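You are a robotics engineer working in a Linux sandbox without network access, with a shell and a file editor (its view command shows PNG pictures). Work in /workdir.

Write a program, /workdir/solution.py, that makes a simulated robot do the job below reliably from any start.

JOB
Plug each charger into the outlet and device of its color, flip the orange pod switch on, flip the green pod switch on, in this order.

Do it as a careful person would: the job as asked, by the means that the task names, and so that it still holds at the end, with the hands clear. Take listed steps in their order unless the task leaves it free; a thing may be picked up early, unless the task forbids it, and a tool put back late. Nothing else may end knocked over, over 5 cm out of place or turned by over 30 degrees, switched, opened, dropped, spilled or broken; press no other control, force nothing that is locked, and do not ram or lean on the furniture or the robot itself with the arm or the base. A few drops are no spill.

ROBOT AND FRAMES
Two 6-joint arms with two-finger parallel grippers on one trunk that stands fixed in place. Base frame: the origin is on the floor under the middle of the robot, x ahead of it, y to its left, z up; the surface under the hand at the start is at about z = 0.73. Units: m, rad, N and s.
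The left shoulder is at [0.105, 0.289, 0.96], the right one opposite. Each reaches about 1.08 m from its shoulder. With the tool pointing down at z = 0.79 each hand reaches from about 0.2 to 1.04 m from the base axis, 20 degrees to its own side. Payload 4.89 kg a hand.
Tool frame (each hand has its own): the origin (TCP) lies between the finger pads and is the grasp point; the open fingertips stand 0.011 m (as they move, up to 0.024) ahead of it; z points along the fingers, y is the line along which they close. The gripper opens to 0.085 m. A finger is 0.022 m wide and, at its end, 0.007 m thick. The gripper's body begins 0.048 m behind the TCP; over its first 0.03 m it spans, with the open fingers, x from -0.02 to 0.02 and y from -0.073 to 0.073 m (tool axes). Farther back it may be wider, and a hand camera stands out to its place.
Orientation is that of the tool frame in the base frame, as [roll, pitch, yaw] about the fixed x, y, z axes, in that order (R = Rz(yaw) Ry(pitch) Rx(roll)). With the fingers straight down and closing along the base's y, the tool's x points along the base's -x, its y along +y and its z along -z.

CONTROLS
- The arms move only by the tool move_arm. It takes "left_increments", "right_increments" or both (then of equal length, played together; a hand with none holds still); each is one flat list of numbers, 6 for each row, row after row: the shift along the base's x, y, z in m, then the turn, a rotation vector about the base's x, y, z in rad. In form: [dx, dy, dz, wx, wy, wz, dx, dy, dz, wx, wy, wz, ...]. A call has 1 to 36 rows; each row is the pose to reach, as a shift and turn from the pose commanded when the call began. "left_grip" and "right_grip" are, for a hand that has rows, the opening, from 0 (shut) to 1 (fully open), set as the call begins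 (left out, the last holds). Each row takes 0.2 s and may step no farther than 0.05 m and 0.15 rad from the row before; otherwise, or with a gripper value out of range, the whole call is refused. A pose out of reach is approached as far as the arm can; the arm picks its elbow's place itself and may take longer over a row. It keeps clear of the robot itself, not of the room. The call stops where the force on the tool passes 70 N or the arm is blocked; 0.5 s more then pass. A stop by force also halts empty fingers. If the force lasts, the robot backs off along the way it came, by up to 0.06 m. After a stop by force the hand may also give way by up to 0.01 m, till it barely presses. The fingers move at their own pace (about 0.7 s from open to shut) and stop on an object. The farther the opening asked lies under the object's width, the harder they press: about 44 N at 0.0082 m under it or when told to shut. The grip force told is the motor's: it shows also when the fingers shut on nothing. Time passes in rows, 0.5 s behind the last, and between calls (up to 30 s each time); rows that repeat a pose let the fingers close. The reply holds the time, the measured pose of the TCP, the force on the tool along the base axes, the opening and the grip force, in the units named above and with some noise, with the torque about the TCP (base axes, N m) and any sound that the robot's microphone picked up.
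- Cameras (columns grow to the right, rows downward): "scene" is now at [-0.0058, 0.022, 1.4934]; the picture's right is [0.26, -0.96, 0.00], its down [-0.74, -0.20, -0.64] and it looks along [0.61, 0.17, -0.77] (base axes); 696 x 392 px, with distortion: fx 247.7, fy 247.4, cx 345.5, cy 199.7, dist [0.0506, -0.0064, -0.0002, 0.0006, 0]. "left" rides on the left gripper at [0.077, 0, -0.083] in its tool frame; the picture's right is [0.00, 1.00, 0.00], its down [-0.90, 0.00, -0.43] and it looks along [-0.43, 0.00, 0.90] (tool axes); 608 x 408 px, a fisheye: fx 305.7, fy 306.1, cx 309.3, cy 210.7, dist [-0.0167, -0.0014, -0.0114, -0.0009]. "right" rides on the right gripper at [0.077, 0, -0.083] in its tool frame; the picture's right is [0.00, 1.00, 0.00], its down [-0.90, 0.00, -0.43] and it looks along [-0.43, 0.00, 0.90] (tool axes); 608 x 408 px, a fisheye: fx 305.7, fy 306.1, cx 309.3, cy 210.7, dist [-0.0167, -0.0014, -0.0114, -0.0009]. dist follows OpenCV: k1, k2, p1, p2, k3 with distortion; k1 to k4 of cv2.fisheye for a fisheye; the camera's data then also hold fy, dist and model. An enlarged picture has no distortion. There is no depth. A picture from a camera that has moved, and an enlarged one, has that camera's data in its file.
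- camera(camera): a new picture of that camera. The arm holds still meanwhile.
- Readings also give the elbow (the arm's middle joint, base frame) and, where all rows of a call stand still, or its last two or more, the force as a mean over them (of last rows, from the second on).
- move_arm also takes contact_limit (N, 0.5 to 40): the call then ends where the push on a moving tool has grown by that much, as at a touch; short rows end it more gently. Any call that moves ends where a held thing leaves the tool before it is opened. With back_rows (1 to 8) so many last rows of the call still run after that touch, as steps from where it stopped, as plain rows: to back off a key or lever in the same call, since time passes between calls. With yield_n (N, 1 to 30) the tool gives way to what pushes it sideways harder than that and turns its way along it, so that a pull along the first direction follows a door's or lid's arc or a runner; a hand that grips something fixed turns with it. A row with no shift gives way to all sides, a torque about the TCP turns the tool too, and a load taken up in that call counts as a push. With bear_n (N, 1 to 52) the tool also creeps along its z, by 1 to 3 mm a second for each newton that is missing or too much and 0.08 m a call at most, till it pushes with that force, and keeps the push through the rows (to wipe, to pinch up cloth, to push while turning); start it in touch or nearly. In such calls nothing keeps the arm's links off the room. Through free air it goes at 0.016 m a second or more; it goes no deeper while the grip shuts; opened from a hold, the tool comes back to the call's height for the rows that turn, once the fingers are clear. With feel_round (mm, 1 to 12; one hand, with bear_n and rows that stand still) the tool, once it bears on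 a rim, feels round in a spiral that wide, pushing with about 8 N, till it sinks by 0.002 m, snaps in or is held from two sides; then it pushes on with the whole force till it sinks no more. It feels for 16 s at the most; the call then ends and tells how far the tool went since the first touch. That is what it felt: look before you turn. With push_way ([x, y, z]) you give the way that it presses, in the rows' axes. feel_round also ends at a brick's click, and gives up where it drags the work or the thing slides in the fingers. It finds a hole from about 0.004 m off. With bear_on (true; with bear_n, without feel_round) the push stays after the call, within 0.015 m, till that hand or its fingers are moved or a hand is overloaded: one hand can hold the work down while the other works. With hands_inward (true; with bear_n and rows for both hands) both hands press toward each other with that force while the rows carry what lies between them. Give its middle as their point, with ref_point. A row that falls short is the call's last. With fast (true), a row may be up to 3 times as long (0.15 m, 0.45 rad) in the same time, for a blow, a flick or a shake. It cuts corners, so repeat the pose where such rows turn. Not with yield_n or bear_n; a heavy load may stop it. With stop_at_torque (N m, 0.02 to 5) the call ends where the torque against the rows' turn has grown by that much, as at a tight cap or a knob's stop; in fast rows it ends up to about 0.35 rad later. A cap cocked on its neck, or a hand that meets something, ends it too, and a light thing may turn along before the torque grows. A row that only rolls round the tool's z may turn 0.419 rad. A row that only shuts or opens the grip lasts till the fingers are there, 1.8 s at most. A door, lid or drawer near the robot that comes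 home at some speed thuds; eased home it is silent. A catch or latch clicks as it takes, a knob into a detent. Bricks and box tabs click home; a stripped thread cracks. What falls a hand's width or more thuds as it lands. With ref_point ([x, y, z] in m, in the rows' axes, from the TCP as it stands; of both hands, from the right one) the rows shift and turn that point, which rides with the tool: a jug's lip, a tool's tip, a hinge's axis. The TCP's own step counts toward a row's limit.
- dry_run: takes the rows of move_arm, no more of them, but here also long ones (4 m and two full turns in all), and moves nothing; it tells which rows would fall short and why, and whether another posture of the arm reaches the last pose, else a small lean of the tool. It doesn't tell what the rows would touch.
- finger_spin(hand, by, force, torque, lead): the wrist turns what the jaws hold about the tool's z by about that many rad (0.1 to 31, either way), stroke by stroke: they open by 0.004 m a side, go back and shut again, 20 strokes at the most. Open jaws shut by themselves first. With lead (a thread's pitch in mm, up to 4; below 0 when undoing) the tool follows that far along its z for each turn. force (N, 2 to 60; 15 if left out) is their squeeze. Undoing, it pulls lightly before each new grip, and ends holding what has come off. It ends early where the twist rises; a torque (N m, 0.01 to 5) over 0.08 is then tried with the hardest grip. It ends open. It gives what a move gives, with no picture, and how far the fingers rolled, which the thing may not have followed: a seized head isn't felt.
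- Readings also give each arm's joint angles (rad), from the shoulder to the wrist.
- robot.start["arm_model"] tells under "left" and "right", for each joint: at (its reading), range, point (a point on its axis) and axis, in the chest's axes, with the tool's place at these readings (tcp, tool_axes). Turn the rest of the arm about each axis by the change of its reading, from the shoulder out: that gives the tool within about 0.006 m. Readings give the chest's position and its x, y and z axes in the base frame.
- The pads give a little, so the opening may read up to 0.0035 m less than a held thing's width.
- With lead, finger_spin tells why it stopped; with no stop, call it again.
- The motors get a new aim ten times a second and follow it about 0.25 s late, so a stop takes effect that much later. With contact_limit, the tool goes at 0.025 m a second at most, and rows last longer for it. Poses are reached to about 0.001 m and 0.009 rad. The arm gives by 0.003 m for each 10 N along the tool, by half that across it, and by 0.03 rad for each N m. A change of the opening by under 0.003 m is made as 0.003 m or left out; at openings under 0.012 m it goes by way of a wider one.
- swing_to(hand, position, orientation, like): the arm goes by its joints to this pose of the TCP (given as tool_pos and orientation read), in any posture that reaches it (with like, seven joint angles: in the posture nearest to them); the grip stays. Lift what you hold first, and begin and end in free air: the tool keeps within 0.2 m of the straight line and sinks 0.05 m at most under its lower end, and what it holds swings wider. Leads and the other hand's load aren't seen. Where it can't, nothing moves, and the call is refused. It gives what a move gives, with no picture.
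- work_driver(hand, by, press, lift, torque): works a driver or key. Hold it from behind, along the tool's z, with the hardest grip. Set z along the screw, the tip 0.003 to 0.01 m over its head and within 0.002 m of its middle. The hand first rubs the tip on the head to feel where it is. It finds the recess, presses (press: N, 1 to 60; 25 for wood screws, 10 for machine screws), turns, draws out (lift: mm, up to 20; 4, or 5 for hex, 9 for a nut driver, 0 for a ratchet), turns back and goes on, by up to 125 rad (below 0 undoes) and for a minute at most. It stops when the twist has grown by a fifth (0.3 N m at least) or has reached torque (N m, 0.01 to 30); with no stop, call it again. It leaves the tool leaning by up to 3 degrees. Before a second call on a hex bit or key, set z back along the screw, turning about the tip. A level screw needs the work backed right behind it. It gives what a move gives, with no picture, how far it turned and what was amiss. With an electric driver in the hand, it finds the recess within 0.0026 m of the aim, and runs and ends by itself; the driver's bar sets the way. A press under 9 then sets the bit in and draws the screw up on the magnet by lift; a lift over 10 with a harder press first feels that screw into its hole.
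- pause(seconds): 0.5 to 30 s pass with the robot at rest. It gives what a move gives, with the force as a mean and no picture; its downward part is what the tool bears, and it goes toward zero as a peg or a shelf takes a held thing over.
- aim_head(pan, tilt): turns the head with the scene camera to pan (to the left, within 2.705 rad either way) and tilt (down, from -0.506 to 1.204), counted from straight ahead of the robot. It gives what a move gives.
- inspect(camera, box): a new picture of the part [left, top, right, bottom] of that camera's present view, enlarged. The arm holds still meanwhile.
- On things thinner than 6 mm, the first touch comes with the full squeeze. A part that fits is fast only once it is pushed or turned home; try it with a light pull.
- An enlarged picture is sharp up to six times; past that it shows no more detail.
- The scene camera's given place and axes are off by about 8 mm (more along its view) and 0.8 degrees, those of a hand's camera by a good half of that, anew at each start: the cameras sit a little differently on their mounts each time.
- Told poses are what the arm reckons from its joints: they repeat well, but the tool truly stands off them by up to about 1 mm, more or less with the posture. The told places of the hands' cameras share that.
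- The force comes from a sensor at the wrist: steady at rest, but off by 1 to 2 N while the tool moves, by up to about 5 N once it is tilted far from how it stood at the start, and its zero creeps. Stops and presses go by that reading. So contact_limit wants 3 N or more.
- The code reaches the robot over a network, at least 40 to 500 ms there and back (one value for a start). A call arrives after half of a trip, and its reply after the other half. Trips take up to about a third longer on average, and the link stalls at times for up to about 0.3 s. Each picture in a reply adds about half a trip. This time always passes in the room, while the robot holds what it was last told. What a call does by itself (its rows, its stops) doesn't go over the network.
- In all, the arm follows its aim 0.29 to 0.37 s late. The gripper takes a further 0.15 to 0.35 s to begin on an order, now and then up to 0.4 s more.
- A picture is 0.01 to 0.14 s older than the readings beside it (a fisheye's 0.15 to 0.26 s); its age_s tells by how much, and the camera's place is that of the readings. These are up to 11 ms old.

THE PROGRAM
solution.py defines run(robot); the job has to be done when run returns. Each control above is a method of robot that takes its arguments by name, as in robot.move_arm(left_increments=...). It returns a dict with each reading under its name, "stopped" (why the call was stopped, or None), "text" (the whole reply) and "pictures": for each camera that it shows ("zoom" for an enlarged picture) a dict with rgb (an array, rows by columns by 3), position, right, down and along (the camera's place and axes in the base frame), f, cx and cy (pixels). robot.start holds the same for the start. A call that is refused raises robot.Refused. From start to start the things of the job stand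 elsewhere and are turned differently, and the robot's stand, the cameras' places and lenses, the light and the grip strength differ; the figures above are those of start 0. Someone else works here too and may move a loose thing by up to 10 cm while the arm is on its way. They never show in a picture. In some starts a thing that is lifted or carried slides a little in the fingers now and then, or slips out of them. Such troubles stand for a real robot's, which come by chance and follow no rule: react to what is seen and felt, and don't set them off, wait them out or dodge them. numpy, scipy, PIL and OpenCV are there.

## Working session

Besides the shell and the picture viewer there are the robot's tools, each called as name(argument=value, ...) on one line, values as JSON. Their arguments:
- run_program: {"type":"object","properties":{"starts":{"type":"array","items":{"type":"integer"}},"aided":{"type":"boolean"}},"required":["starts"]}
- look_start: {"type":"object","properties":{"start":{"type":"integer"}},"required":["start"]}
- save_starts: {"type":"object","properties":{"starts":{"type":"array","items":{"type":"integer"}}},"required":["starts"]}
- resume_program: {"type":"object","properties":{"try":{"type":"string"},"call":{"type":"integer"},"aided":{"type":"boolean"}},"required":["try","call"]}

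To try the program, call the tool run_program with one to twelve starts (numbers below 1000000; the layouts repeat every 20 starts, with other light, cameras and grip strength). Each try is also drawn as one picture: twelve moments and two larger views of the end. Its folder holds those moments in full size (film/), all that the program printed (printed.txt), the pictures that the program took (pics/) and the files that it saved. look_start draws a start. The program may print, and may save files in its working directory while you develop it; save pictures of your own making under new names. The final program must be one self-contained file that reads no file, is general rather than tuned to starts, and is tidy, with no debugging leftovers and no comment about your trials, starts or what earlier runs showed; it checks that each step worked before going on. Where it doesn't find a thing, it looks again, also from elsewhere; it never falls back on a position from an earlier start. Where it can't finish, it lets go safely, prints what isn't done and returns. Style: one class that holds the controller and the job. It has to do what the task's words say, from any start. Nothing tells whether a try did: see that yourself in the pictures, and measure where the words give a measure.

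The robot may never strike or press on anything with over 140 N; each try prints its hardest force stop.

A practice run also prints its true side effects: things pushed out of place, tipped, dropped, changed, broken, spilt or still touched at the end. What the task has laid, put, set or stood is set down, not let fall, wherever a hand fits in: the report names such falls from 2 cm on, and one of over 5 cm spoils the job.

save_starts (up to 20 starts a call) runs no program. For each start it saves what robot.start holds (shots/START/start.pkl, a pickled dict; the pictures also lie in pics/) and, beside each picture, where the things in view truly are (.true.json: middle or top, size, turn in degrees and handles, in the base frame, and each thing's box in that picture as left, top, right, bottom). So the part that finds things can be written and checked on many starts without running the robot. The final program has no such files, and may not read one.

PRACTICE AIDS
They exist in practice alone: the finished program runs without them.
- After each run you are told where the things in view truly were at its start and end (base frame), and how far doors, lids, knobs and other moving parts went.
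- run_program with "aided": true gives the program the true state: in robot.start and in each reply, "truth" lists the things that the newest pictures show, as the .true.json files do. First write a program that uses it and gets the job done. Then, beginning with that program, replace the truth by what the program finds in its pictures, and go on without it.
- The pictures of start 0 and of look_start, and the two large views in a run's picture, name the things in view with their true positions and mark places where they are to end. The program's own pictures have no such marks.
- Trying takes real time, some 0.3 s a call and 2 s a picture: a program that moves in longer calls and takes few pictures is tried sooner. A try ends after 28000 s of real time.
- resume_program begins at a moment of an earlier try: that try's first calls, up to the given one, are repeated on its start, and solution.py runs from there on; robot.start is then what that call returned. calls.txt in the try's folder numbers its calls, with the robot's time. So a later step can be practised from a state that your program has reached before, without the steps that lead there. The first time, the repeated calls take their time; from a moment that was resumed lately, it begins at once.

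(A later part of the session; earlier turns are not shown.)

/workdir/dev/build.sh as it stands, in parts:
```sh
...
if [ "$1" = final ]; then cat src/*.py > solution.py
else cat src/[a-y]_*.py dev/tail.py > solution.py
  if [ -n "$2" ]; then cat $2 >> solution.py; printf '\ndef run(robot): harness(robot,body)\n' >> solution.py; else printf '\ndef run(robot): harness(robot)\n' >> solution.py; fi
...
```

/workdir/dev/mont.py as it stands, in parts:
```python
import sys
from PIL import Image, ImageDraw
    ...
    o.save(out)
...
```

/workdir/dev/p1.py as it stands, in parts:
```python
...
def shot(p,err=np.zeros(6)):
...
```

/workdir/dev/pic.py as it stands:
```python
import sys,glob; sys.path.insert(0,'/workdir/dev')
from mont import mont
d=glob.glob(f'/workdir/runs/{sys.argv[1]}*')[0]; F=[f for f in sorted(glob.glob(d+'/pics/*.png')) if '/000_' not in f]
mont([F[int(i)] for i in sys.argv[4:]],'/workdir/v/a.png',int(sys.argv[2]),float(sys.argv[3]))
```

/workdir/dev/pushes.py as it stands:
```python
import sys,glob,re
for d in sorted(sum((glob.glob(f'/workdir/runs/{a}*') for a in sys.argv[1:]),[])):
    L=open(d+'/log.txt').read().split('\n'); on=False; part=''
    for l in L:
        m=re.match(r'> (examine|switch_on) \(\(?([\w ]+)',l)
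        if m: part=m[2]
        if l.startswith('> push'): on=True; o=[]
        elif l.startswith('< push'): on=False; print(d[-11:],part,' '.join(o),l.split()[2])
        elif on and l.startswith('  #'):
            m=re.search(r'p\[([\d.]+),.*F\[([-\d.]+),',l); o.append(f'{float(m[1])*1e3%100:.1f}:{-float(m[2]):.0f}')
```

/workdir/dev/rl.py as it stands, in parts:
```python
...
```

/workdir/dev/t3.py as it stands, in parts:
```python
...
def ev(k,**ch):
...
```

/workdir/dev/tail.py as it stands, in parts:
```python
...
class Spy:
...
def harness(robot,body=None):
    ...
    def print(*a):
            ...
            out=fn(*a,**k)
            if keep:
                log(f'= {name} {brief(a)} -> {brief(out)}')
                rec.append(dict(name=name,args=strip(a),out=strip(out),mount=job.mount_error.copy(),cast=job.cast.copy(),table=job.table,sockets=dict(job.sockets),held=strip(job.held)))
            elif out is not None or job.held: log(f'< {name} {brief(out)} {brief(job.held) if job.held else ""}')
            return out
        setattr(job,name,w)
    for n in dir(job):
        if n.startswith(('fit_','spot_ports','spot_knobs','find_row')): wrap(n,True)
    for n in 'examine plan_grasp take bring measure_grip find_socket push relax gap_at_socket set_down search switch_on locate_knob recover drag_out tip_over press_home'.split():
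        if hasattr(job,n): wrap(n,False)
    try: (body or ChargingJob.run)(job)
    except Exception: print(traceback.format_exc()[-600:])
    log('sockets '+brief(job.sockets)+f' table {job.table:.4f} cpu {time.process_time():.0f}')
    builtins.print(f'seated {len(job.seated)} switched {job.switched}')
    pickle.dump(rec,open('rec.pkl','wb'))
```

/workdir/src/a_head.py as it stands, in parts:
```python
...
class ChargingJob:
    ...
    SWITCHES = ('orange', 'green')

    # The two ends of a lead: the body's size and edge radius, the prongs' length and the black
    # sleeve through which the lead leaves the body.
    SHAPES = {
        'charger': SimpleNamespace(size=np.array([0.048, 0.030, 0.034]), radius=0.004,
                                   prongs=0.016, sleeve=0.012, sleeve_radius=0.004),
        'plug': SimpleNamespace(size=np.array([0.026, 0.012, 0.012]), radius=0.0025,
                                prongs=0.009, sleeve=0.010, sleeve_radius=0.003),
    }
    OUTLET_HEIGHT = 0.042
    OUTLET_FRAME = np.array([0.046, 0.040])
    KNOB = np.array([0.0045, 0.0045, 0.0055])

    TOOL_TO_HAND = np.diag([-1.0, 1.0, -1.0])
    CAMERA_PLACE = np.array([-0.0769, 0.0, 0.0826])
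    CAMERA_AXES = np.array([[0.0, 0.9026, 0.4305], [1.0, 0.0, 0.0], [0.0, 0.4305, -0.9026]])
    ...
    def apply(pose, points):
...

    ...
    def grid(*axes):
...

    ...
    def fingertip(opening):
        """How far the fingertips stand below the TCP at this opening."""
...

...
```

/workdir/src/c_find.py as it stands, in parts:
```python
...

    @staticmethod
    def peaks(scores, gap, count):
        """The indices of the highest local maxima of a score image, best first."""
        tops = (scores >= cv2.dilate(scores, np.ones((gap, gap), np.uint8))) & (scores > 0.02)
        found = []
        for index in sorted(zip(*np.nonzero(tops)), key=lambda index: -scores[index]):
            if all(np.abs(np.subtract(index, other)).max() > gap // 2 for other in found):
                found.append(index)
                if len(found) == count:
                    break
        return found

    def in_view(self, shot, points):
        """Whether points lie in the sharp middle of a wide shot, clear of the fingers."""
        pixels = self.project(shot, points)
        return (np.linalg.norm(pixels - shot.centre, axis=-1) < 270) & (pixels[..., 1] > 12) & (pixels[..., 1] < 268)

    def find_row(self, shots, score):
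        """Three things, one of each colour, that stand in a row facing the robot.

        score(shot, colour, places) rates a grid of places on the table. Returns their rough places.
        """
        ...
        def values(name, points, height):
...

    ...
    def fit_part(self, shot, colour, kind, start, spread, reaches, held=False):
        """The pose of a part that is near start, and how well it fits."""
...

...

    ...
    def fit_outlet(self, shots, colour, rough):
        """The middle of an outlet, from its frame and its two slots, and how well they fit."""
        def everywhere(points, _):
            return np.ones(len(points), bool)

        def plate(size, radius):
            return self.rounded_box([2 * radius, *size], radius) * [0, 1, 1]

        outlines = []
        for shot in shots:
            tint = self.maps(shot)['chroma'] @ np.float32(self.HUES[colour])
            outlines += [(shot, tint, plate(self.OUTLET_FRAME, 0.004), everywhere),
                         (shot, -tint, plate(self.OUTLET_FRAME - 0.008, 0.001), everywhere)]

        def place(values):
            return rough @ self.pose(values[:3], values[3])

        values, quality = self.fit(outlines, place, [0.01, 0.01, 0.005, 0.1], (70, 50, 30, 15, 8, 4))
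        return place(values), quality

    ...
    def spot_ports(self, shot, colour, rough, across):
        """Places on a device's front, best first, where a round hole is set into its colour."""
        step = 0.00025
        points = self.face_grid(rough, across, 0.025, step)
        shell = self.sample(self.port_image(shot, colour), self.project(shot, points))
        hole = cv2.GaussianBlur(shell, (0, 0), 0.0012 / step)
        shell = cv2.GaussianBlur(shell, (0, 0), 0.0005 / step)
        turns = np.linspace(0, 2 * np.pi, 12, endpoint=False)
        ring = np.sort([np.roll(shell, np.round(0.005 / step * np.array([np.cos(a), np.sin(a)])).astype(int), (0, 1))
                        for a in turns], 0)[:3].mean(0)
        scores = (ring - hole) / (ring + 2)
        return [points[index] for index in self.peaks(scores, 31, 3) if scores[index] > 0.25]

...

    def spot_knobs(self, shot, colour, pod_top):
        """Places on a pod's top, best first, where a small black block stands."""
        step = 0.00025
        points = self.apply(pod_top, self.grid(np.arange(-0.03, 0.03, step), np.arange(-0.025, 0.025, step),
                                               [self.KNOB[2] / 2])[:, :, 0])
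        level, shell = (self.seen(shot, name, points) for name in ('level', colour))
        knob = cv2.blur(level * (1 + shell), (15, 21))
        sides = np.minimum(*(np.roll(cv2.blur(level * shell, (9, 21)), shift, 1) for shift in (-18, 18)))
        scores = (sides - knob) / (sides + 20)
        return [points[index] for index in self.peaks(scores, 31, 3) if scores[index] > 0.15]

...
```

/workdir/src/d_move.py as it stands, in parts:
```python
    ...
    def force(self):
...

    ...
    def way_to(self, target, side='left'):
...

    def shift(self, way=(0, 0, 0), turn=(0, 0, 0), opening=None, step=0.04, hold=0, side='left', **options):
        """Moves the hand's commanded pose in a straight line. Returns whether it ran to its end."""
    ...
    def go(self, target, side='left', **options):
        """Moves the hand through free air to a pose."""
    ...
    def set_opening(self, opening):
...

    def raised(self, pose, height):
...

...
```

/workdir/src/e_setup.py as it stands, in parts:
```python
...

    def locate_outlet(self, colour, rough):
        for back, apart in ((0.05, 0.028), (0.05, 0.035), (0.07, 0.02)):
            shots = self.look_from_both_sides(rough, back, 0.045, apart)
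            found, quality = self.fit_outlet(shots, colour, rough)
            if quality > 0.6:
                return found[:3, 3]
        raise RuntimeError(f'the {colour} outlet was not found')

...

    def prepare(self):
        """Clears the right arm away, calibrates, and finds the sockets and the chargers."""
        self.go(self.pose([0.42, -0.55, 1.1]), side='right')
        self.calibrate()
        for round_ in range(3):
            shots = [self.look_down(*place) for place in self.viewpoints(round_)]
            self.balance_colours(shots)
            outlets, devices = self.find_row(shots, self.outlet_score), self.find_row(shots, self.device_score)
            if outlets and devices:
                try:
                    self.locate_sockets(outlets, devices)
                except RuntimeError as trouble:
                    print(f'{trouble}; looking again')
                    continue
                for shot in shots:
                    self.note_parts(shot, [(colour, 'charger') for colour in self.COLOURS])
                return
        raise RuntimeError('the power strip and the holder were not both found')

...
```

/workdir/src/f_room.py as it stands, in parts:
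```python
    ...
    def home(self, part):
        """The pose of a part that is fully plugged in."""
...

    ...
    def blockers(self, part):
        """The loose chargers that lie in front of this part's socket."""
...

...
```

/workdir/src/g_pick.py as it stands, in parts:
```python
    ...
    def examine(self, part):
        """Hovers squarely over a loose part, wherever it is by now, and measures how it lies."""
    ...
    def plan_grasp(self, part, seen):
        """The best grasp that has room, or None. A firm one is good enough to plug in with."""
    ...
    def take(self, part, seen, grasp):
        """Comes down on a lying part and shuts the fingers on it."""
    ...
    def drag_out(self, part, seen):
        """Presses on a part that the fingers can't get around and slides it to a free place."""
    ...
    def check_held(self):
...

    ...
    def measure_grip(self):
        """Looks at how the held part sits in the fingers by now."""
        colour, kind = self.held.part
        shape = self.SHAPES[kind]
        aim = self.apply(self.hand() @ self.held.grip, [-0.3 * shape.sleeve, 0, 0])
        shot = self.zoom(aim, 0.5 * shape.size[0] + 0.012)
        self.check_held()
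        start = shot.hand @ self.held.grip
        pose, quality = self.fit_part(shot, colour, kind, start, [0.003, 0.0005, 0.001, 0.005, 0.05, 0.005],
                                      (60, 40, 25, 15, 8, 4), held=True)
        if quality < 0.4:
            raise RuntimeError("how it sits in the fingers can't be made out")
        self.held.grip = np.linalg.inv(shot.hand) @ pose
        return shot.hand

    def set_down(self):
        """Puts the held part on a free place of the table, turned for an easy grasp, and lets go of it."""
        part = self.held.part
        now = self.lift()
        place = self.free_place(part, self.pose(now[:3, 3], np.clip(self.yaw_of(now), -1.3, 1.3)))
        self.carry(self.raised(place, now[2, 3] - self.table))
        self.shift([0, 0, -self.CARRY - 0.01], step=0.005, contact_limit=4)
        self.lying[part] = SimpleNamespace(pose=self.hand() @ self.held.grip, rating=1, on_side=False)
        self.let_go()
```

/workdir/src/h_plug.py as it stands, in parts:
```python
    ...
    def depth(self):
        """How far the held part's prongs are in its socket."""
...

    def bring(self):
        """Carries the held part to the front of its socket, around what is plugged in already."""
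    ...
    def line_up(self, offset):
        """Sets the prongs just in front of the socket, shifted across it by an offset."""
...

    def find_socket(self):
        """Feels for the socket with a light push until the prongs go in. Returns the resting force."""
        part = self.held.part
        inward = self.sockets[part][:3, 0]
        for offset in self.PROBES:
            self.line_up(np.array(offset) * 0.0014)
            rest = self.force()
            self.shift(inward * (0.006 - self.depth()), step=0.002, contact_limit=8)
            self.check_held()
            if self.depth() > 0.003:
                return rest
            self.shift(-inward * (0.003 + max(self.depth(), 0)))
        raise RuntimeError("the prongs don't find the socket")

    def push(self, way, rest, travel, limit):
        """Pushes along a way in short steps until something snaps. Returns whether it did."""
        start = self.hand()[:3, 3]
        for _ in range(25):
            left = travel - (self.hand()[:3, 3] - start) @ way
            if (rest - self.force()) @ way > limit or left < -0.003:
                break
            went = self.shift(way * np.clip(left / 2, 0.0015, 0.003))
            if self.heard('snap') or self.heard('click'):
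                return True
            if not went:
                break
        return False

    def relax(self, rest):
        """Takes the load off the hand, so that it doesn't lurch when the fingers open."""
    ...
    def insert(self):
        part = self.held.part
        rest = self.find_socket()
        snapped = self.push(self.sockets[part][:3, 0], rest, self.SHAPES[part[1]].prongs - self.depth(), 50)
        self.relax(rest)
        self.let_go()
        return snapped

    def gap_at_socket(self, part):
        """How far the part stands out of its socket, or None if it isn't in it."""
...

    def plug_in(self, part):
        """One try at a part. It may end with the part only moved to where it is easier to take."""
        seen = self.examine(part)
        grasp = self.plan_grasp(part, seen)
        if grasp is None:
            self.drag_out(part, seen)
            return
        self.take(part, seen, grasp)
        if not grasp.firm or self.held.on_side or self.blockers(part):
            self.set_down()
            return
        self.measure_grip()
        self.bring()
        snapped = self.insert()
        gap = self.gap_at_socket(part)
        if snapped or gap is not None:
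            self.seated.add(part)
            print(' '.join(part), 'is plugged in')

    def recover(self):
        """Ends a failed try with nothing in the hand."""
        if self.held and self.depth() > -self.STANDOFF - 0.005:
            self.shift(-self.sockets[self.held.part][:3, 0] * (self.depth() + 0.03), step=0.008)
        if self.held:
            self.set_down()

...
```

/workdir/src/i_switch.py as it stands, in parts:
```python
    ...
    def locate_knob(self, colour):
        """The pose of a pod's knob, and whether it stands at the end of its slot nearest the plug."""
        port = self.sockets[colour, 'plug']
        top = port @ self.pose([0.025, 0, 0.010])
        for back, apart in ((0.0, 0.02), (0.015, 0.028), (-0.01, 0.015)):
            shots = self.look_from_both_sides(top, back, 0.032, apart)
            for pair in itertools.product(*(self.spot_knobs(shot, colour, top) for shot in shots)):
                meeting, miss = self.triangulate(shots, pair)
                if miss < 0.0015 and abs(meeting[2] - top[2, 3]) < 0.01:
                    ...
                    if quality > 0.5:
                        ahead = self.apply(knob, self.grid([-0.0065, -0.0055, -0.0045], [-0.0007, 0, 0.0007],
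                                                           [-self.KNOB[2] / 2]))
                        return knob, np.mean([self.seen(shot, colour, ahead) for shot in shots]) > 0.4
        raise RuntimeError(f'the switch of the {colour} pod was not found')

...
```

```bash
cd /workdir/dev; sed -i '/^ev(/,$d' t3.py; cat >> t3.py <<'E'
if __name__=='__main__':
  ev('plug',sleeve_radius=0.00292,sleeve=0.0093); ev('plug',sleeve_radius=0.0029,sleeve=0.0095);ev('plug',sleeve_radius=0.0029,sleeve=0.0095,radius=0.003)
  ev('charger',radius=0.0038,sleeve_radius=0.0039,sleeve=0.0117); ev('charger',radius=0.004,sleeve_radius=0.0039,sleeve=0.0115); ev('charger',radius=0.0043,sleeve_radius=0.0039,sleeve=0.0115)
E
python3 t3.py
```

```text
plug {'sleeve_radius': 0.00292, 'sleeve': 0.0093} 14 mean [ 0.21  0.01 -0.46  0.98] sd [0.63 0.59 0.97 0.02]
plug {'sleeve_radius': 0.0029, 'sleeve': 0.0095} 14 mean [0.11 0.23 0.44 0.98] sd [0.61 0.56 0.92 0.02]
plug {'sleeve_radius': 0.0029, 'sleeve': 0.0095, 'radius': 0.003} 14 mean [-0.03  0.64 -0.1   1.  ] sd [0.62 0.58 0.93 0.01]
charger {'radius': 0.0038, 'sleeve_radius': 0.0039, 'sleeve': 0.0117} 12 mean [ 1.04 -0.79 -0.13  0.95] sd [0.5  0.43 0.43 0.05]
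charger {'radius': 0.004, 'sleeve_radius': 0.0039, 'sleeve': 0.0115} 12 mean [ 0.81 -0.55 -0.35  0.95] sd [0.51 0.43 0.47 0.05]
charger {'radius': 0.0043, 'sleeve_radius': 0.0039, 'sleeve': 0.0115} 12 mean [ 0.44 -0.06 -0.05  0.95] sd [0.5  0.41 0.51 0.05]
```

```bash
cd /workdir; python3 - <<'E'
def sub(p,a,b):
    s=open(p).read(); assert a in s,(p,a); open(p,'w').write(s.replace(a,b))
def between(p,a,b,new):
    s=open(p).read(); i=s.index(a); k=s.index(b,i) if b else len(s); open(p,'w').write(s[:i]+new+s[k:])
p='src/a_head.py'
sub(p,"""radius=0.004,
                                   prongs=0.016, sleeve=0.012, sleeve_radius=0.004)""","""radius=0.0043,
                                   prongs=0.016, sleeve=0.0115, sleeve_radius=0.0039)""")
sub(p,"sleeve=0.010, sleeve_radius=0.003)","sleeve=0.0094, sleeve_radius=0.0029)")
sub(p,"    OUTLET_FRAME","    PORT_HEIGHTS = {'orange': 0.046, 'green': 0.046, 'blue': 0.0325}\n    OUTLET_FRAME")
p='src/c_find.py'
between(p,"        level, shell = (self.seen(shot, name, points)","        return [points[index]","""        level = self.seen(shot, 'level', points)
        sides = np.minimum(*(np.roll(cv2.blur(level, (9, 21)), shift, 1) for shift in (-18, 18)))
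        scores = (sides - cv2.blur(level, (15, 21))) / (sides + 20)
""")
sub(p,"def spot_knobs(self, shot, colour, pod_top)","def spot_knobs(self, shot, pod_top)")
sub(p,"from its frame and its two slots, and how well they fit","from its coloured frame, and how well that fits")
open(p,'a').write('''
    def slot_ahead(self, shot, colour, knob):
        """How far the pale slot in a pod's top reaches from the knob's middle toward the plug."""
        ahead = np.arange(0.004, 0.014, 0.00025)
        points = self.apply(knob, self.grid(-ahead, [-0.0045, -0.0008, 0.0008, 0.0045], [-self.KNOB[2] / 2])[:, :, 0])
        tint = self.seen(shot, 'chroma', points) @ np.float32(self.HUES[colour])
        shell = np.median(tint[:, [0, 3]])
        return ahead[0] + 0.00025 * np.sum(tint[:, 1:3].mean(1) < 0.45 * shell)
''')
p='src/e_setup.py'
sub(p,"""            if quality > 0.6:
                return found[:3, 3]
        raise RuntimeError(f'the {colour} outlet""","""            if quality > 0.55:
                return self.sighting(shots, found, self.OUTLET_HEIGHT)
        raise RuntimeError(f'the {colour} outlet""")
sub(p,"                            return found[:3, 3]","                            return self.sighting(shots, found, self.PORT_HEIGHTS[colour])")
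sub(p,"    def locate_outlet",'''    @staticmethod
    def sighting(shots, found, height):
        """A socket's place, the line of sight to it, and the height of the table that it implies."""
        sight = found[:3, 3] - np.mean([shot.camera[:3, 3] for shot in shots], 0)
        return SimpleNamespace(place=found[:3, 3], sight=sight, table=found[2, 3] - height)

    def locate_outlet''')
between(p,"    @staticmethod\n    def facing","    def prepare",'''    @staticmethod
    def facing(places):
        """The heading that meets a row of places squarely."""
        places = np.array(list(places))
        return -float(np.arctan(np.polyfit(places[:, 1], places[:, 0], 1)[0]))

    def locate_sockets(self, outlets, devices):
        """Measures the outlets and ports from close by, and evens out their distances by their heights."""
        rows = {}
        for kind, rough, locate in (('charger', outlets, self.locate_outlet), ('plug', devices, self.locate_port)):
            yaw = self.facing(rough.values())
            rows[kind] = {colour: locate(colour, self.pose(place + [0, 0, self.OUTLET_HEIGHT], yaw))
                          for colour, place in sorted(rough.items(), key=lambda item: -item[1][1])}
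        self.table = float(np.median([seen.table for row in rows.values() for seen in row.values()]))
        for kind, row in rows.items():
            places = {colour: seen.place + seen.sight / seen.sight[2] * np.clip(self.table - seen.table, -0.002, 0.002)
                      for colour, seen in row.items()}
            yaw = self.facing(places.values())
            self.sockets.update({(colour, kind): self.pose(place, yaw) for colour, place in places.items()})

''')
p='src/g_pick.py'
between(p,"        start = shot.hand @ self.held.grip","    def set_down",'''        start = shot.hand @ self.held.grip
        for slide, tilt in ((0.0008, 0.02), (0.005, 0.2)):
            pose, quality = self.fit_part(shot, colour, kind, start, [0.002 + slide, 0.0005, slide, 0.005, tilt, 0.005],
                                          (60, 40, 25, 15, 8, 4), held=True)
            if quality > 0.7 and np.linalg.norm(pose[:3, 3] - start[:3, 3]) < 0.002:
                break
        if quality < 0.45:
            raise RuntimeError("how it sits in the fingers can't be made out")
        self.held.grip = np.linalg.inv(shot.hand) @ pose

''')
p='src/h_plug.py'
between(p,"    def find_socket","    def push",'''    def find_socket(self):
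        """Feels for the socket with a light push until the prongs go in. Returns the resting force."""
        part = self.held.part
        inward = self.sockets[part][:3, 0]
        for offset in self.PROBES:
            self.line_up(np.array(offset) * 0.0014)
            rest = self.force()
            self.shift(inward * (0.006 - self.depth()), step=0.002, contact_limit=8)
            self.check_held()
            if 0.001 < self.depth() < 0.0045:
                self.shift(inward * (0.004 - np.clip((rest - self.force()) @ inward / 3300, 0, 0.003)))
            if self.depth() > 0.003:
                return rest
            self.shift(-inward * (0.003 + max(self.depth(), 0) + max((rest - self.force()) @ inward / 3300, 0)))
        raise RuntimeError("the prongs don't find the socket")

''')
sub(p,"- self.depth(), 50)","- self.depth(), 55)")
between(p,"    def plug_in","    def recover",'''    def press_home(self, part, gap):
        """Takes a part that stands out of its socket by the sleeve and pushes it in from behind."""
        shape = self.SHAPES[part[1]]
        width = 2 * shape.sleeve_radius
        hand = self.home(part) @ self.pose([-gap - shape.size[0] / 2 - 0.0135, 0, self.fingertip(width) - 0.005])
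        self.go(self.raised(hand, self.table + self.HOVER - hand[2, 3]), opening=width + 0.009, hold=3)
        if not self.shift(*self.way_to(hand), step=0.008, contact_limit=5):
            raise RuntimeError('the fingers met something on their way down')
        self.set_opening(width + 0.003 if part[1] == 'charger' else 0)
        rest = self.force()
        snapped = self.push(self.sockets[part][:3, 0], rest, gap + 0.0025, 58)
        self.relax(rest)
        self.set_opening(width + 0.009)
        return snapped

    def confirm(self, part, snapped):
        """Looks whether a part is fully in its socket, and presses it home if it is only partly in."""
        self.seated.discard(part)
        for _ in range(3):
            gap = self.gap_at_socket(part)
            if gap is None:
                raise RuntimeError("it isn't in its socket")
            if gap < (0.002 if snapped else 0.001):
                self.seated.add(part)
                return
            snapped = self.press_home(part, gap)
        raise RuntimeError("it won't go all the way in")

    def plug_in(self, part):
        """One try at a part. It may end with the part only moved to where it is easier to take."""
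        seen = self.examine(part)
        grasp = self.plan_grasp(part, seen)
        if grasp is None:
            self.drag_out(part, seen)
            return
        self.take(part, seen, grasp)
        if not grasp.firm or self.held.on_side or self.blockers(part):
            self.set_down()
            return
        self.measure_grip()
        self.bring()
        self.confirm(part, self.insert())
        print(' '.join(part), 'is plugged in')

''')
p='src/i_switch.py'
sub(p,"self.spot_knobs(shot, colour, top)","self.spot_knobs(shot, top)")
between(p,"                        ahead = self.apply(knob","        raise RuntimeError(f'the switch of the {colour} pod was not","""                        return knob, np.mean([self.slot_ahead(shot, colour, knob) for shot in shots]) < 0.0068
""")
sub('dev/tail.py',"'spot_knobs',","'spot_knobs','slot_ahead',")
E
dev/build.sh dev
```

```text
1247 solution.py
```

run_program(starts=[64,65,66], aided=true)

```text
start 64: the program ran to its end; ended at 305 s after 200 calls; force stops 0; side effects: none; picture: runs/011_start64/film.png
truly, at the start (base frame, m): orange charger lead middle [0.728, 0.231, 0.733]; orange charger middle [0.737, 0.491, 0.747], turned -15.0 degrees; orange charger plug middle [0.767, -0.014, 0.736], turned -159.0 degrees; green charger lead middle [0.609, 0.201, 0.733]; green charger middle [0.651, 0.445, 0.747], turned -23.0 degrees; green charger plug middle [0.615, -0.036, 0.736], turned -167.0 degrees; blue charger lead middle [0.59, 0.314, 0.733]; blue charger middle [0.61, 0.548, 0.747], turned -17.0 degrees; blue charger plug middle [0.627, 0.098, 0.736], turned -162.0 degrees; yellow gear middle [0.724, -0.192, 0.752], turned -90.0 degrees; drive housing middle [0.625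, -0.27, 0.751], turned -90.0 degrees; white gear middle [0.724, -0.26, 0.752], turned -90.0 degrees; receiver module middle [0.778, -0.2, 0.755], turned -90.0 degrees; battery pack middle [0.778, -0.26, 0.756], turned -90.0 degrees; red shaft gear middle [0.724, -0.328, 0.77], turned -90.0 degrees
truly, at the end (base frame, m): orange charger lead middle [0.699, 0.412, 0.745]; orange charger middle [0.798, 0.585, 0.771], turned -90.0 degrees; orange charger plug middle [0.805, 0.236, 0.776], turned -90.0 degrees; green charger lead middle [0.653, 0.333, 0.738]; green charger middle [0.798, 0.5, 0.772], turned -90.0 degrees; green charger plug middle [0.612, 0.095, 0.736], turned -177.0 degrees; blue charger lead middle [0.638, 0.313, 0.738]; blue charger middle [0.798, 0.415, 0.772], turned -90.0 degrees; blue charger plug middle [0.637, 0.109, 0.736], turned -167.0 degrees
truly, parts that move: red mailer right inner wall turns from 90 (shut) to 0 (open) degrees: 0 at the start, 0 to 0 on the way, 0 at the end; red mailer right front ear turns from 90 (shut) to 0 (open) degrees: -0 at the start, -0 to -0 on the way, -0 at the end; red mailer right wall top turns from 90 (shut) to 0 (open) degrees: 0 at the start, 0 to 0 on the way, 0 at the end; red mailer right outer wall turns from 90 (shut) to 0 (open) degrees: -0 at the start, -0 to -0 on the way, -0 at the end; orange pod switch slides from 0 (shut) to 6 (open) mm: -0 at the start, -0 to -0 on the way, -0 at the end; green pod switch slides from 0 (shut) to 6 (open) mm: -0 at the start, -0 to -0 on the way, -0 at the end
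stopping: the blue plug won't go in
seated 4 switched []

start 65: the program ran to its end; ended at 876 s after 545 calls; force stops 0; side effects: none; picture: runs/011_start65/film.png
truly, at the start (base frame, m): orange charger lead middle [0.625, 0.208, 0.733]; orange charger middle [0.654, 0.467, 0.747], turned -19.0 degrees; orange charger plug middle [0.645, -0.039, 0.736], turned -163.0 degrees; green charger lead middle [0.563, 0.245, 0.733]; green charger middle [0.58, 0.492, 0.747], turned -17.0 degrees; green charger plug middle [0.595, 0.01, 0.736], turned -161.0 degrees; blue charger lead middle [0.454, 0.131, 0.733]; blue charger middle [0.471, 0.367, 0.747], turned -16.0 degrees; blue charger plug middle [0.487, -0.091, 0.736], turned -160.0 degrees; yellow gear middle [0.624, -0.242, 0.752], turned -90.0 degrees; receiver module middle [0.678, -0.25, 0.755], turned -90.0 degrees; white gear middle [0.624, -0.31, 0.752], turned -90.0 degrees; battery pack middle [0.678, -0.31, 0.756], turned -90.0 degrees; charging chart middle [0.899, 0.298, 0.863], turned -89.0 degrees; drive housing middle [0.525, -0.32, 0.751], turned -90.0 degrees
truly, at the end (base frame, m): orange charger lead middle [0.635, 0.36, 0.756]; orange charger middle [0.697, 0.534, 0.773], turned -89.0 degrees; orange charger plug middle [0.671, 0.184, 0.736], turned -104.0 degrees; green charger lead middle [0.577, 0.278, 0.738]; green charger middle [0.698, 0.45, 0.772], turned -90.0 degrees; green charger plug middle [0.588, 0.04, 0.736], turned -161.0 degrees; blue charger lead middle [0.544, 0.214, 0.738]; blue charger middle [0.698, 0.365, 0.772], turned -90.0 degrees; blue charger plug middle [0.488, -0.01, 0.736], turned 179.0 degrees; red shaft gear middle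 [0.624, -0.378, 0.77], turned -90.0 degrees; drive housing middle [0.525, -0.32, 0.751], turned -90.0 degrees
truly, parts that move: red mailer right inner wall turns from 90 (shut) to 0 (open) degrees: 0 at the start, 0 to 0 on the way, 0 at the end; orange pod switch slides from 0 (shut) to 6 (open) mm: -0 at the start, -0 to -0 on the way, -0 at the end; green pod switch slides from 0 (shut) to 6 (open) mm: -0 at the start, -0 to -0 on the way, -0 at the end
orange plug: the prongs don't find the socket; trying again
orange plug: the prongs don't find the socket; trying again
orange plug: the prongs don't find the socket; trying again
orange plug: the prongs don't find the socket; trying again
orange plug: the prongs don't find the socket; trying again
orange plug: the prongs don't find the socket; trying again
stopping: the orange plug won't go in
seated 3 switched []

start 66: the program ran to its end; ended at 512 s after 333 calls; force stops 0; side effects: none; picture: runs/011_start66/film.png
truly, at the start (base frame, m): orange charger lead middle [0.642, 0.236, 0.734]; orange charger middle [0.675, 0.494, 0.747], turned -20.0 degrees; orange charger plug middle [0.656, -0.012, 0.736], turned -164.0 degrees; green charger lead middle [0.615, 0.296, 0.733]; green charger middle [0.61, 0.544, 0.747], turned -11.0 degrees; green charger plug middle [0.668, 0.065, 0.736], turned -156.0 degrees; blue charger lead middle [0.471, 0.169, 0.733]; blue charger middle [0.469, 0.406, 0.747], turned -12.0 degrees; blue charger plug middle [0.521, -0.05, 0.736], turned -156.0 degrees; yellow gear middle [0.624, -0.242, 0.752], turned -90.0 degrees; receiver module middle [0.678, -0.25, 0.755], turned -90.0 degrees; white gear middle [0.624, -0.31, 0.752], turned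 -90.0 degrees; battery pack middle [0.678, -0.31, 0.756], turned -90.0 degrees
truly, at the end (base frame, m): orange charger lead middle [0.602, 0.359, 0.746]; orange charger middle [0.698, 0.535, 0.772], turned -90.0 degrees; orange charger plug middle [0.705, 0.186, 0.776], turned -90.0 degrees; green charger lead middle [0.611, 0.283, 0.743]; green charger middle [0.698, 0.45, 0.772], turned -90.0 degrees; green charger plug middle [0.706, 0.107, 0.776], turned -91.0 degrees; blue charger lead middle [0.621, 0.179, 0.751]; blue charger middle [0.698, 0.365, 0.772], turned -90.0 degrees; blue charger plug middle [0.706, -0.01, 0.763], turned -90.0 degrees; green pod switch middle [0.748, 0.102, 0.789], slid to 0.006 (shut 0.0, open 0.006); red shaft gear middle [0.624, -0.378, 0.77], turned -90.0 degrees; drive housing middle [0.525, -0.32, 0.751], turned -90.0 degrees
truly, parts that move: orange pod switch slides from 0 (shut) to 6 (open) mm: -0 at the start, -0 to 6 on the way, 6 at the end; green pod switch slides from 0 (shut) to 6 (open) mm: -0 at the start, -0 to 6 on the way, 6 at the end
blue plug: the prongs don't find the socket; trying again
seated 6 switched ['orange', 'green']
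```

```bash
cd /workdir; python3 dev/lg.py 011_start64 | tail -22 | cut -c1-140; echo; n=$(grep -n "> find_socket" runs/011_start65/log.txt | sed -n 4p | cut -d: -f1); python3 dev/lg.py 011_start65 $((n-22)) $((n+30)) m | cut -c1-135 | grep -v "d\[-\?0\.[0-9] "; tail -1 runs/011_start65/log.txt | grep -o "(orange plug)=<[^>]*>"; grep -h "slot_ahead" runs/011_start66/log.txt | cut -c1-100; python3 dev/pushes.py 011_start66 | tail -2
```

```text
290 fit_lying pic42 blue plug {pose=<[637.3 109.1 736.7] ypr[-78.1 0.0 0.0]> quality=1 on_side=False} T[637 109 736] y-168.0 t90
293 > drag_out ((blue plug) {pose=<[637.3, 1
295   #165 t236 d[0.3 0.3 -62.2 -1.6 0.0 4.0] {contact_limit: 3} p[0.6373 0.1086 0.7662] o[3.14 0.0 -3.138] F[0.4 -0.4 1.2] w0.0 stopped in 
301 fit_lying pic43 blue plug {pose=<[637.3 108.8 736.7] ypr[-77.9 0.0 0.0]> quality=1 on_side=False} T[637 109 736] y-168.0 t90
304 fit_lying pic44 blue plug {pose=<[637.5 108.9 736.7] ypr[-77.7 0.0 0.0]> quality=1 on_side=False} T[637 109 736] y-168.0 t90
307 > drag_out ((blue plug) {pose=<[637.5, 1
309   #173 t252 d[0.0 0.3 -62.1 -1.6 0.0 5.0] {contact_limit: 3} p[0.6379 0.1092 0.7663] o[-3.135 0.002 -3.136] F[-1.0 -0.7 1.9] w0.0 stoppe
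315 fit_lying pic45 blue plug {pose=<[637.4 108.7 736.7] ypr[-77.6 0.0 0.0]> quality=0.9831 on_side=False} T[637 109 736] y-168.0 t90
318 fit_lying pic46 blue plug {pose=<[637.4 108.6 736.7] ypr[-77.5 0.0 0.0]> quality=0.9828 on_side=False} T[637 109 736] y-168.0 t90
321 > drag_out ((blue plug) {pose=<[637.4, 1
323   #181 t268 d[0.2 0.0 -62.4 1.6 0.0 -6.2] {contact_limit: 3} p[0.6374 0.1085 0.7661] o[-3.14 0.0 3.136] F[0.3 -0.6 1.3] w0.0 stopped in 
329 fit_lying pic47 blue plug {pose=<[637.2 108.7 736.7] ypr[-77.2 0.0 0.0]> quality=1 on_side=False} T[637 109 736] y-167.0 t90
332 fit_lying pic48 blue plug {pose=<[637.6 108.6 736.7] ypr[-77.0 0.0 0.0]> quality=1 on_side=False} T[637 109 736] y-167.0 t90
335 > drag_out ((blue plug) {pose=<[637.6, 1
337   #189 t283 d[0.4 -0.4 -62.3 -1.6 0.0 1.0] {contact_limit: 3} p[0.6371 0.1085 0.7663] o[3.14 0.0 3.14] F[0.0 -0.9 1.2] w0.0 stopped in r
343 fit_lying pic49 blue plug {pose=<[637.2 108.6 736.7] ypr[-76.9 0.0 0.0]> quality=0.9831 on_side=False} T[637 109 736] y-167.0 t90
346 fit_lying pic50 blue plug {pose=<[637.6 108.9 736.7] ypr[-76.6 0.0 0.0]> quality=1 on_side=False} T[637 109 736] y-167.0 t90
349 > drag_out ((blue plug) {pose=<[637.6, 1
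351   #197 t299 d[-0.1 0.3 -62.9 -0.6 0.0 7.0] {contact_limit: 3} p[0.6378 0.1092 0.7662] o[3.142 0.0 -3.14] F[0.2 -0.8 1.6] w0.0 stopped in
353 PRINT stopping: the blue plug won't go in
356 sockets {('orange' 'charger')=<[820.0 585.7 772.7] ypr[0.3 0.0 0.0]> ('green' 'charger')=<[820.9 500.7 772.7] ypr[0.3 0.0 0.0]> ('blue' 
357 

234 fit_lying pic36 orange plug {pose=<[623.9 138.9 736.9] ypr[-85.3 0.0 0.0]> quality=1 on_side=False} T[624 140 736] y-175.0 t90
237 < plan_grasp {hand=<[623.5 142.9 756.4] ypr[-85.3 0.0 0.0]> opening=0.023 along=-0.004 firm=True cost=0.2} 
242 < take None grip=<[4.5 -0.2 -19.2] ypr[0.0 -0.0 0.1]>}
245 fit_part pic37 orange plug (<[624.2 139.5 737.2] ypr[-85.4 0.1 -0.0]> 0.973) T[624 140 736] y-175.0 t90
249   #144 t240 d[41.4 42.8 -0.0 -2.7 -3.1 1487.0]  p[0.665 0.186 0.7986] o[-3.136 0.002 3.136] F[-0.1 0.1 -0.2] w0.012  
252 fit_part pic38 orange plug (<[668.9 186.0 779.8] ypr[-0.4 -0.1 -0.3]> 0.8108) T[669 186 778] y-91.0 t90
254   #146 t242 d[18.1 -0.2 -0.2 4.2 1.0 4.7]  p[0.6832 0.1862 0.7986] o[3.138 -0.002 -3.138] F[-0.1 0.0 -0.1] w0.012  
257   #147 t243 d[8.9 -0.4 -2.7 -5.0 -3.0 -4.5]  p[0.6912 0.1857 0.7957] o[-3.136 0.002 -3.138] F[-0.2 0.0 -0.3] w0.012  
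258   #148 t245 d[9.9 -0.0 -0.0 0.0 0.0 0.0] {contact_limit: 8} p[0.697 0.1863 0.7965] o[-3.138 0.003 3.138] F[2.0 0.6 -0.8] w0.012 sto
259   #149 t246 d[4.0 -0.0 -0.0 0.0 0.0 0.0]  p[0.6977 0.1861 0.7964] o[3.141 -0.004 3.142] F[-9.0 3.8 4.9] w0.012  
260   #150 t248 d[-8.2 0.0 0.0 0.0 0.0 0.0]  p[0.6924 0.1855 0.7951] o[-3.138 0.002 3.138] F[-0.1 0.3 0.0] w0.012  
263   #153 t252 d[1.1 -0.3 -0.3 2.2 1.0 -6.5]  p[0.6923 0.1854 0.7976] o[3.136 0.0 3.138] F[-0.3 0.0 0.0] w0.012  
264   #154 t254 d[8.8 -0.0 -0.0 0.0 0.0 0.0] {contact_limit: 8} p[0.6977 0.1862 0.7967] o[3.135 -0.008 3.14] F[0.1 0.2 -0.9] w0.012 sto
265   #155 t256 d[4.0 -0.0 -0.0 0.0 0.0 0.0]  p[0.6977 0.1862 0.7967] o[3.135 -0.007 3.14] F[-8.9 1.5 0.2] w0.012  
266   #156 t257 d[-8.0 0.0 0.0 0.0 0.0 0.0]  p[0.6936 0.1857 0.7974] o[3.138 0.003 3.14] F[0.0 0.2 -0.1] w0.012  
267   #157 t258 d[-1.5 0.1 -2.9 -5.0 2.0 0.7]  p[0.692 0.1856 0.7944] o[3.138 0.003 3.14] F[0.2 0.1 -0.2] w0.012  
268   #158 t260 d[9.1 -0.0 -0.0 0.0 0.0 0.0] {contact_limit: 8} p[0.6943 0.1858 0.7945] o[3.138 -0.002 3.14] F[-0.9 0.2 -0.7] w0.012 st
269   #159 t262 d[-3.3 0.0 0.0 0.0 0.0 0.0]  p[0.691 0.1859 0.7948] o[3.14 -0.002 3.14] F[0.0 0.2 0.0] w0.012  
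270   #160 t263 d[1.1 1.3 1.1 -3.0 -3.0 0.7]  p[0.6919 0.1873 0.7958] o[-3.136 0.002 3.14] F[0.0 0.2 -0.2] w0.012  
271   #161 t265 d[9.2 -0.0 -0.0 0.0 0.0 0.0] {contact_limit: 8} p[0.6974 0.1864 0.7961] o[-3.135 0.005 3.14] F[1.9 -0.5 1.7] w0.012 sto
272   #162 t266 d[4.0 -0.0 -0.0 0.0 0.0 0.0]  p[0.6976 0.1865 0.7963] o[-3.134 -0.003 3.138] F[-7.8 -1.5 4.9] w0.012  
273   #163 t268 d[-7.8 0.0 0.0 0.0 0.0 0.0]  p[0.693 0.1873 0.7952] o[-3.136 0.0 3.14] F[0.0 0.0 -0.4] w0.012  
275   #165 t271 d[9.4 -0.0 -0.0 0.0 0.0 0.0] {contact_limit: 8} p[0.6941 0.1836 0.7964] o[-3.138 0.0 3.138] F[-0.7 0.3 -0.7] w0.012 sto
276   #166 t272 d[-3.2 0.0 0.0 0.0 0.0 0.0]  p[0.6911 0.1846 0.7965] o[-3.138 0.002 3.138] F[0.3 0.1 -0.4] w0.012  
277   #167 t274 d[1.0 1.2 2.2 2.2 1.0 2.7]  p[0.6921 0.1857 0.7987] o[3.136 -0.002 -3.136] F[-0.1 0.1 -0.6] w0.012  
278   #168 t275 d[9.1 -0.0 -0.0 0.0 0.0 0.0] {contact_limit: 8} p[0.6941 0.1852 0.7987] o[3.136 -0.002 -3.136] F[-0.8 0.1 -0.6] w0.012 
279   #169 t277 d[-3.2 0.0 0.0 0.0 0.0 0.0]  p[0.6912 0.1854 0.7985] o[3.136 -0.002 -3.136] F[0.1 -0.3 -0.4] w0.012  
283   #173 t283 d[9.0 -0.0 -0.0 0.0 0.0 0.0] {contact_limit: 8} p[0.694 0.1859 0.7925] o[-3.138 0.0 3.138] F[-0.8 0.1 -0.8] w0.012 stop
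284   #174 t284 d[-3.3 0.0 0.0 0.0 0.0 0.0]  p[0.691 0.186 0.7927] o[-3.138 0.0 3.138] F[0.0 0.3 -0.6] w0.012  
285   #175 t286 d[1.1 1.2 4.6 2.2 -1.0 2.7]  p[0.6919 0.1873 0.7978] o[-3.138 0.002 -3.136] F[0.3 0.1 -0.8] w0.012  
= slot_ahead (pic54 orange <[754.7, 181.9, 789.2] ypr[-0.1, 0.0, 0.0]>) -> 0.01125
= slot_ahead (pic55 orange <[754.7, 181.9, 789.2] ypr[-0.1, 0.0, 0.0]>) -> 0.011
= slot_ahead (pic56 orange <[748.8, 182.1, 789.1] ypr[-0.1, 0.0, 0.0]>) -> 0.0055
= slot_ahead (pic57 orange <[748.8, 182.1, 789.1] ypr[-0.1, 0.0, 0.0]>) -> 0.00525
= slot_ahead (pic58 green <[754.8, 102.2, 789.1] ypr[-0.1, 0.0, 0.0]>) -> 0.01125
= slot_ahead (pic59 green <[754.8, 102.2, 789.1] ypr[-0.1, 0.0, 0.0]>) -> 0.01175
= slot_ahead (pic60 green <[748.6, 101.8, 789.3] ypr[-0.1, 0.0, 0.0]>) -> 0.005
= slot_ahead (pic61 green <[748.6, 101.8, 789.3] ypr[-0.1, 0.0, 0.0]>) -> 0.00525
011_start66 orange 68.8:-0 66.6:-5 63.9:-2 61.5:-1 True
011_start66 green 67.2:-0 66.8:-6 63.4:-4 61.1:-1 True
```

```bash
cd /workdir; sed -n '294,299p' runs/011_start64/log.txt | cut -c1-420; python3 dev/pic.py 011_start64 2 0.7 42 43
```

```text
  #164 t233 d[-0.4, -0.4, -8.2, 2.1, 5.3, 1365.0] {'left_grip': 0.0} p[0.637, 0.1088, 0.8226] o[3.14, 0.0, 3.137] F[0.1, -0.4, 0.6] w0.0  
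  #165 t236 d[0.3, 0.3, -62.2, -1.6, 0.0, 4.0] {'contact_limit': 3} p[0.6373, 0.1086, 0.7662] o[3.14, 0.0, -3.138] F[0.4, -0.4, 1.2] w0.0 stopped in row 8 (left hand): the force on the tool changed by as much as was asked; the commanded pose now lies on the row's line, as far along as the tool got ["stopped in row 8 (left hand): the force on the tool changed by as much as was asked; the commanded pose now lies on the
  #166 t238 d[20.0, -0.0, -0.0, 0.0, 0.0, 0.0] {'bear_n': 4} p[0.6576, 0.11, 0.7664] o[3.138, 0.0, -3.138] F[0.1, 0.3, 2.9] w0.0  
> examine ((blue plug))
  #167 t239 d[0.0, 0.0, 64.3, 0.0, 0.0, 0.0]  p[0.6572, 0.1089, 0.8294] o[3.14, 0.0, -3.138] F[0.0, -0.5, -0.1] w0.0  
  #168 t243 d[0.1, 0.2, 1.3, -1.3, 1.1, -1366.8] {'left_grip': 0.5882352941176471} p[0.6577, 0.1094, 0.8313] o[3.14, 0.0, 1.777] F[-0.1, -0.7, 0.5] w0.0508  
```

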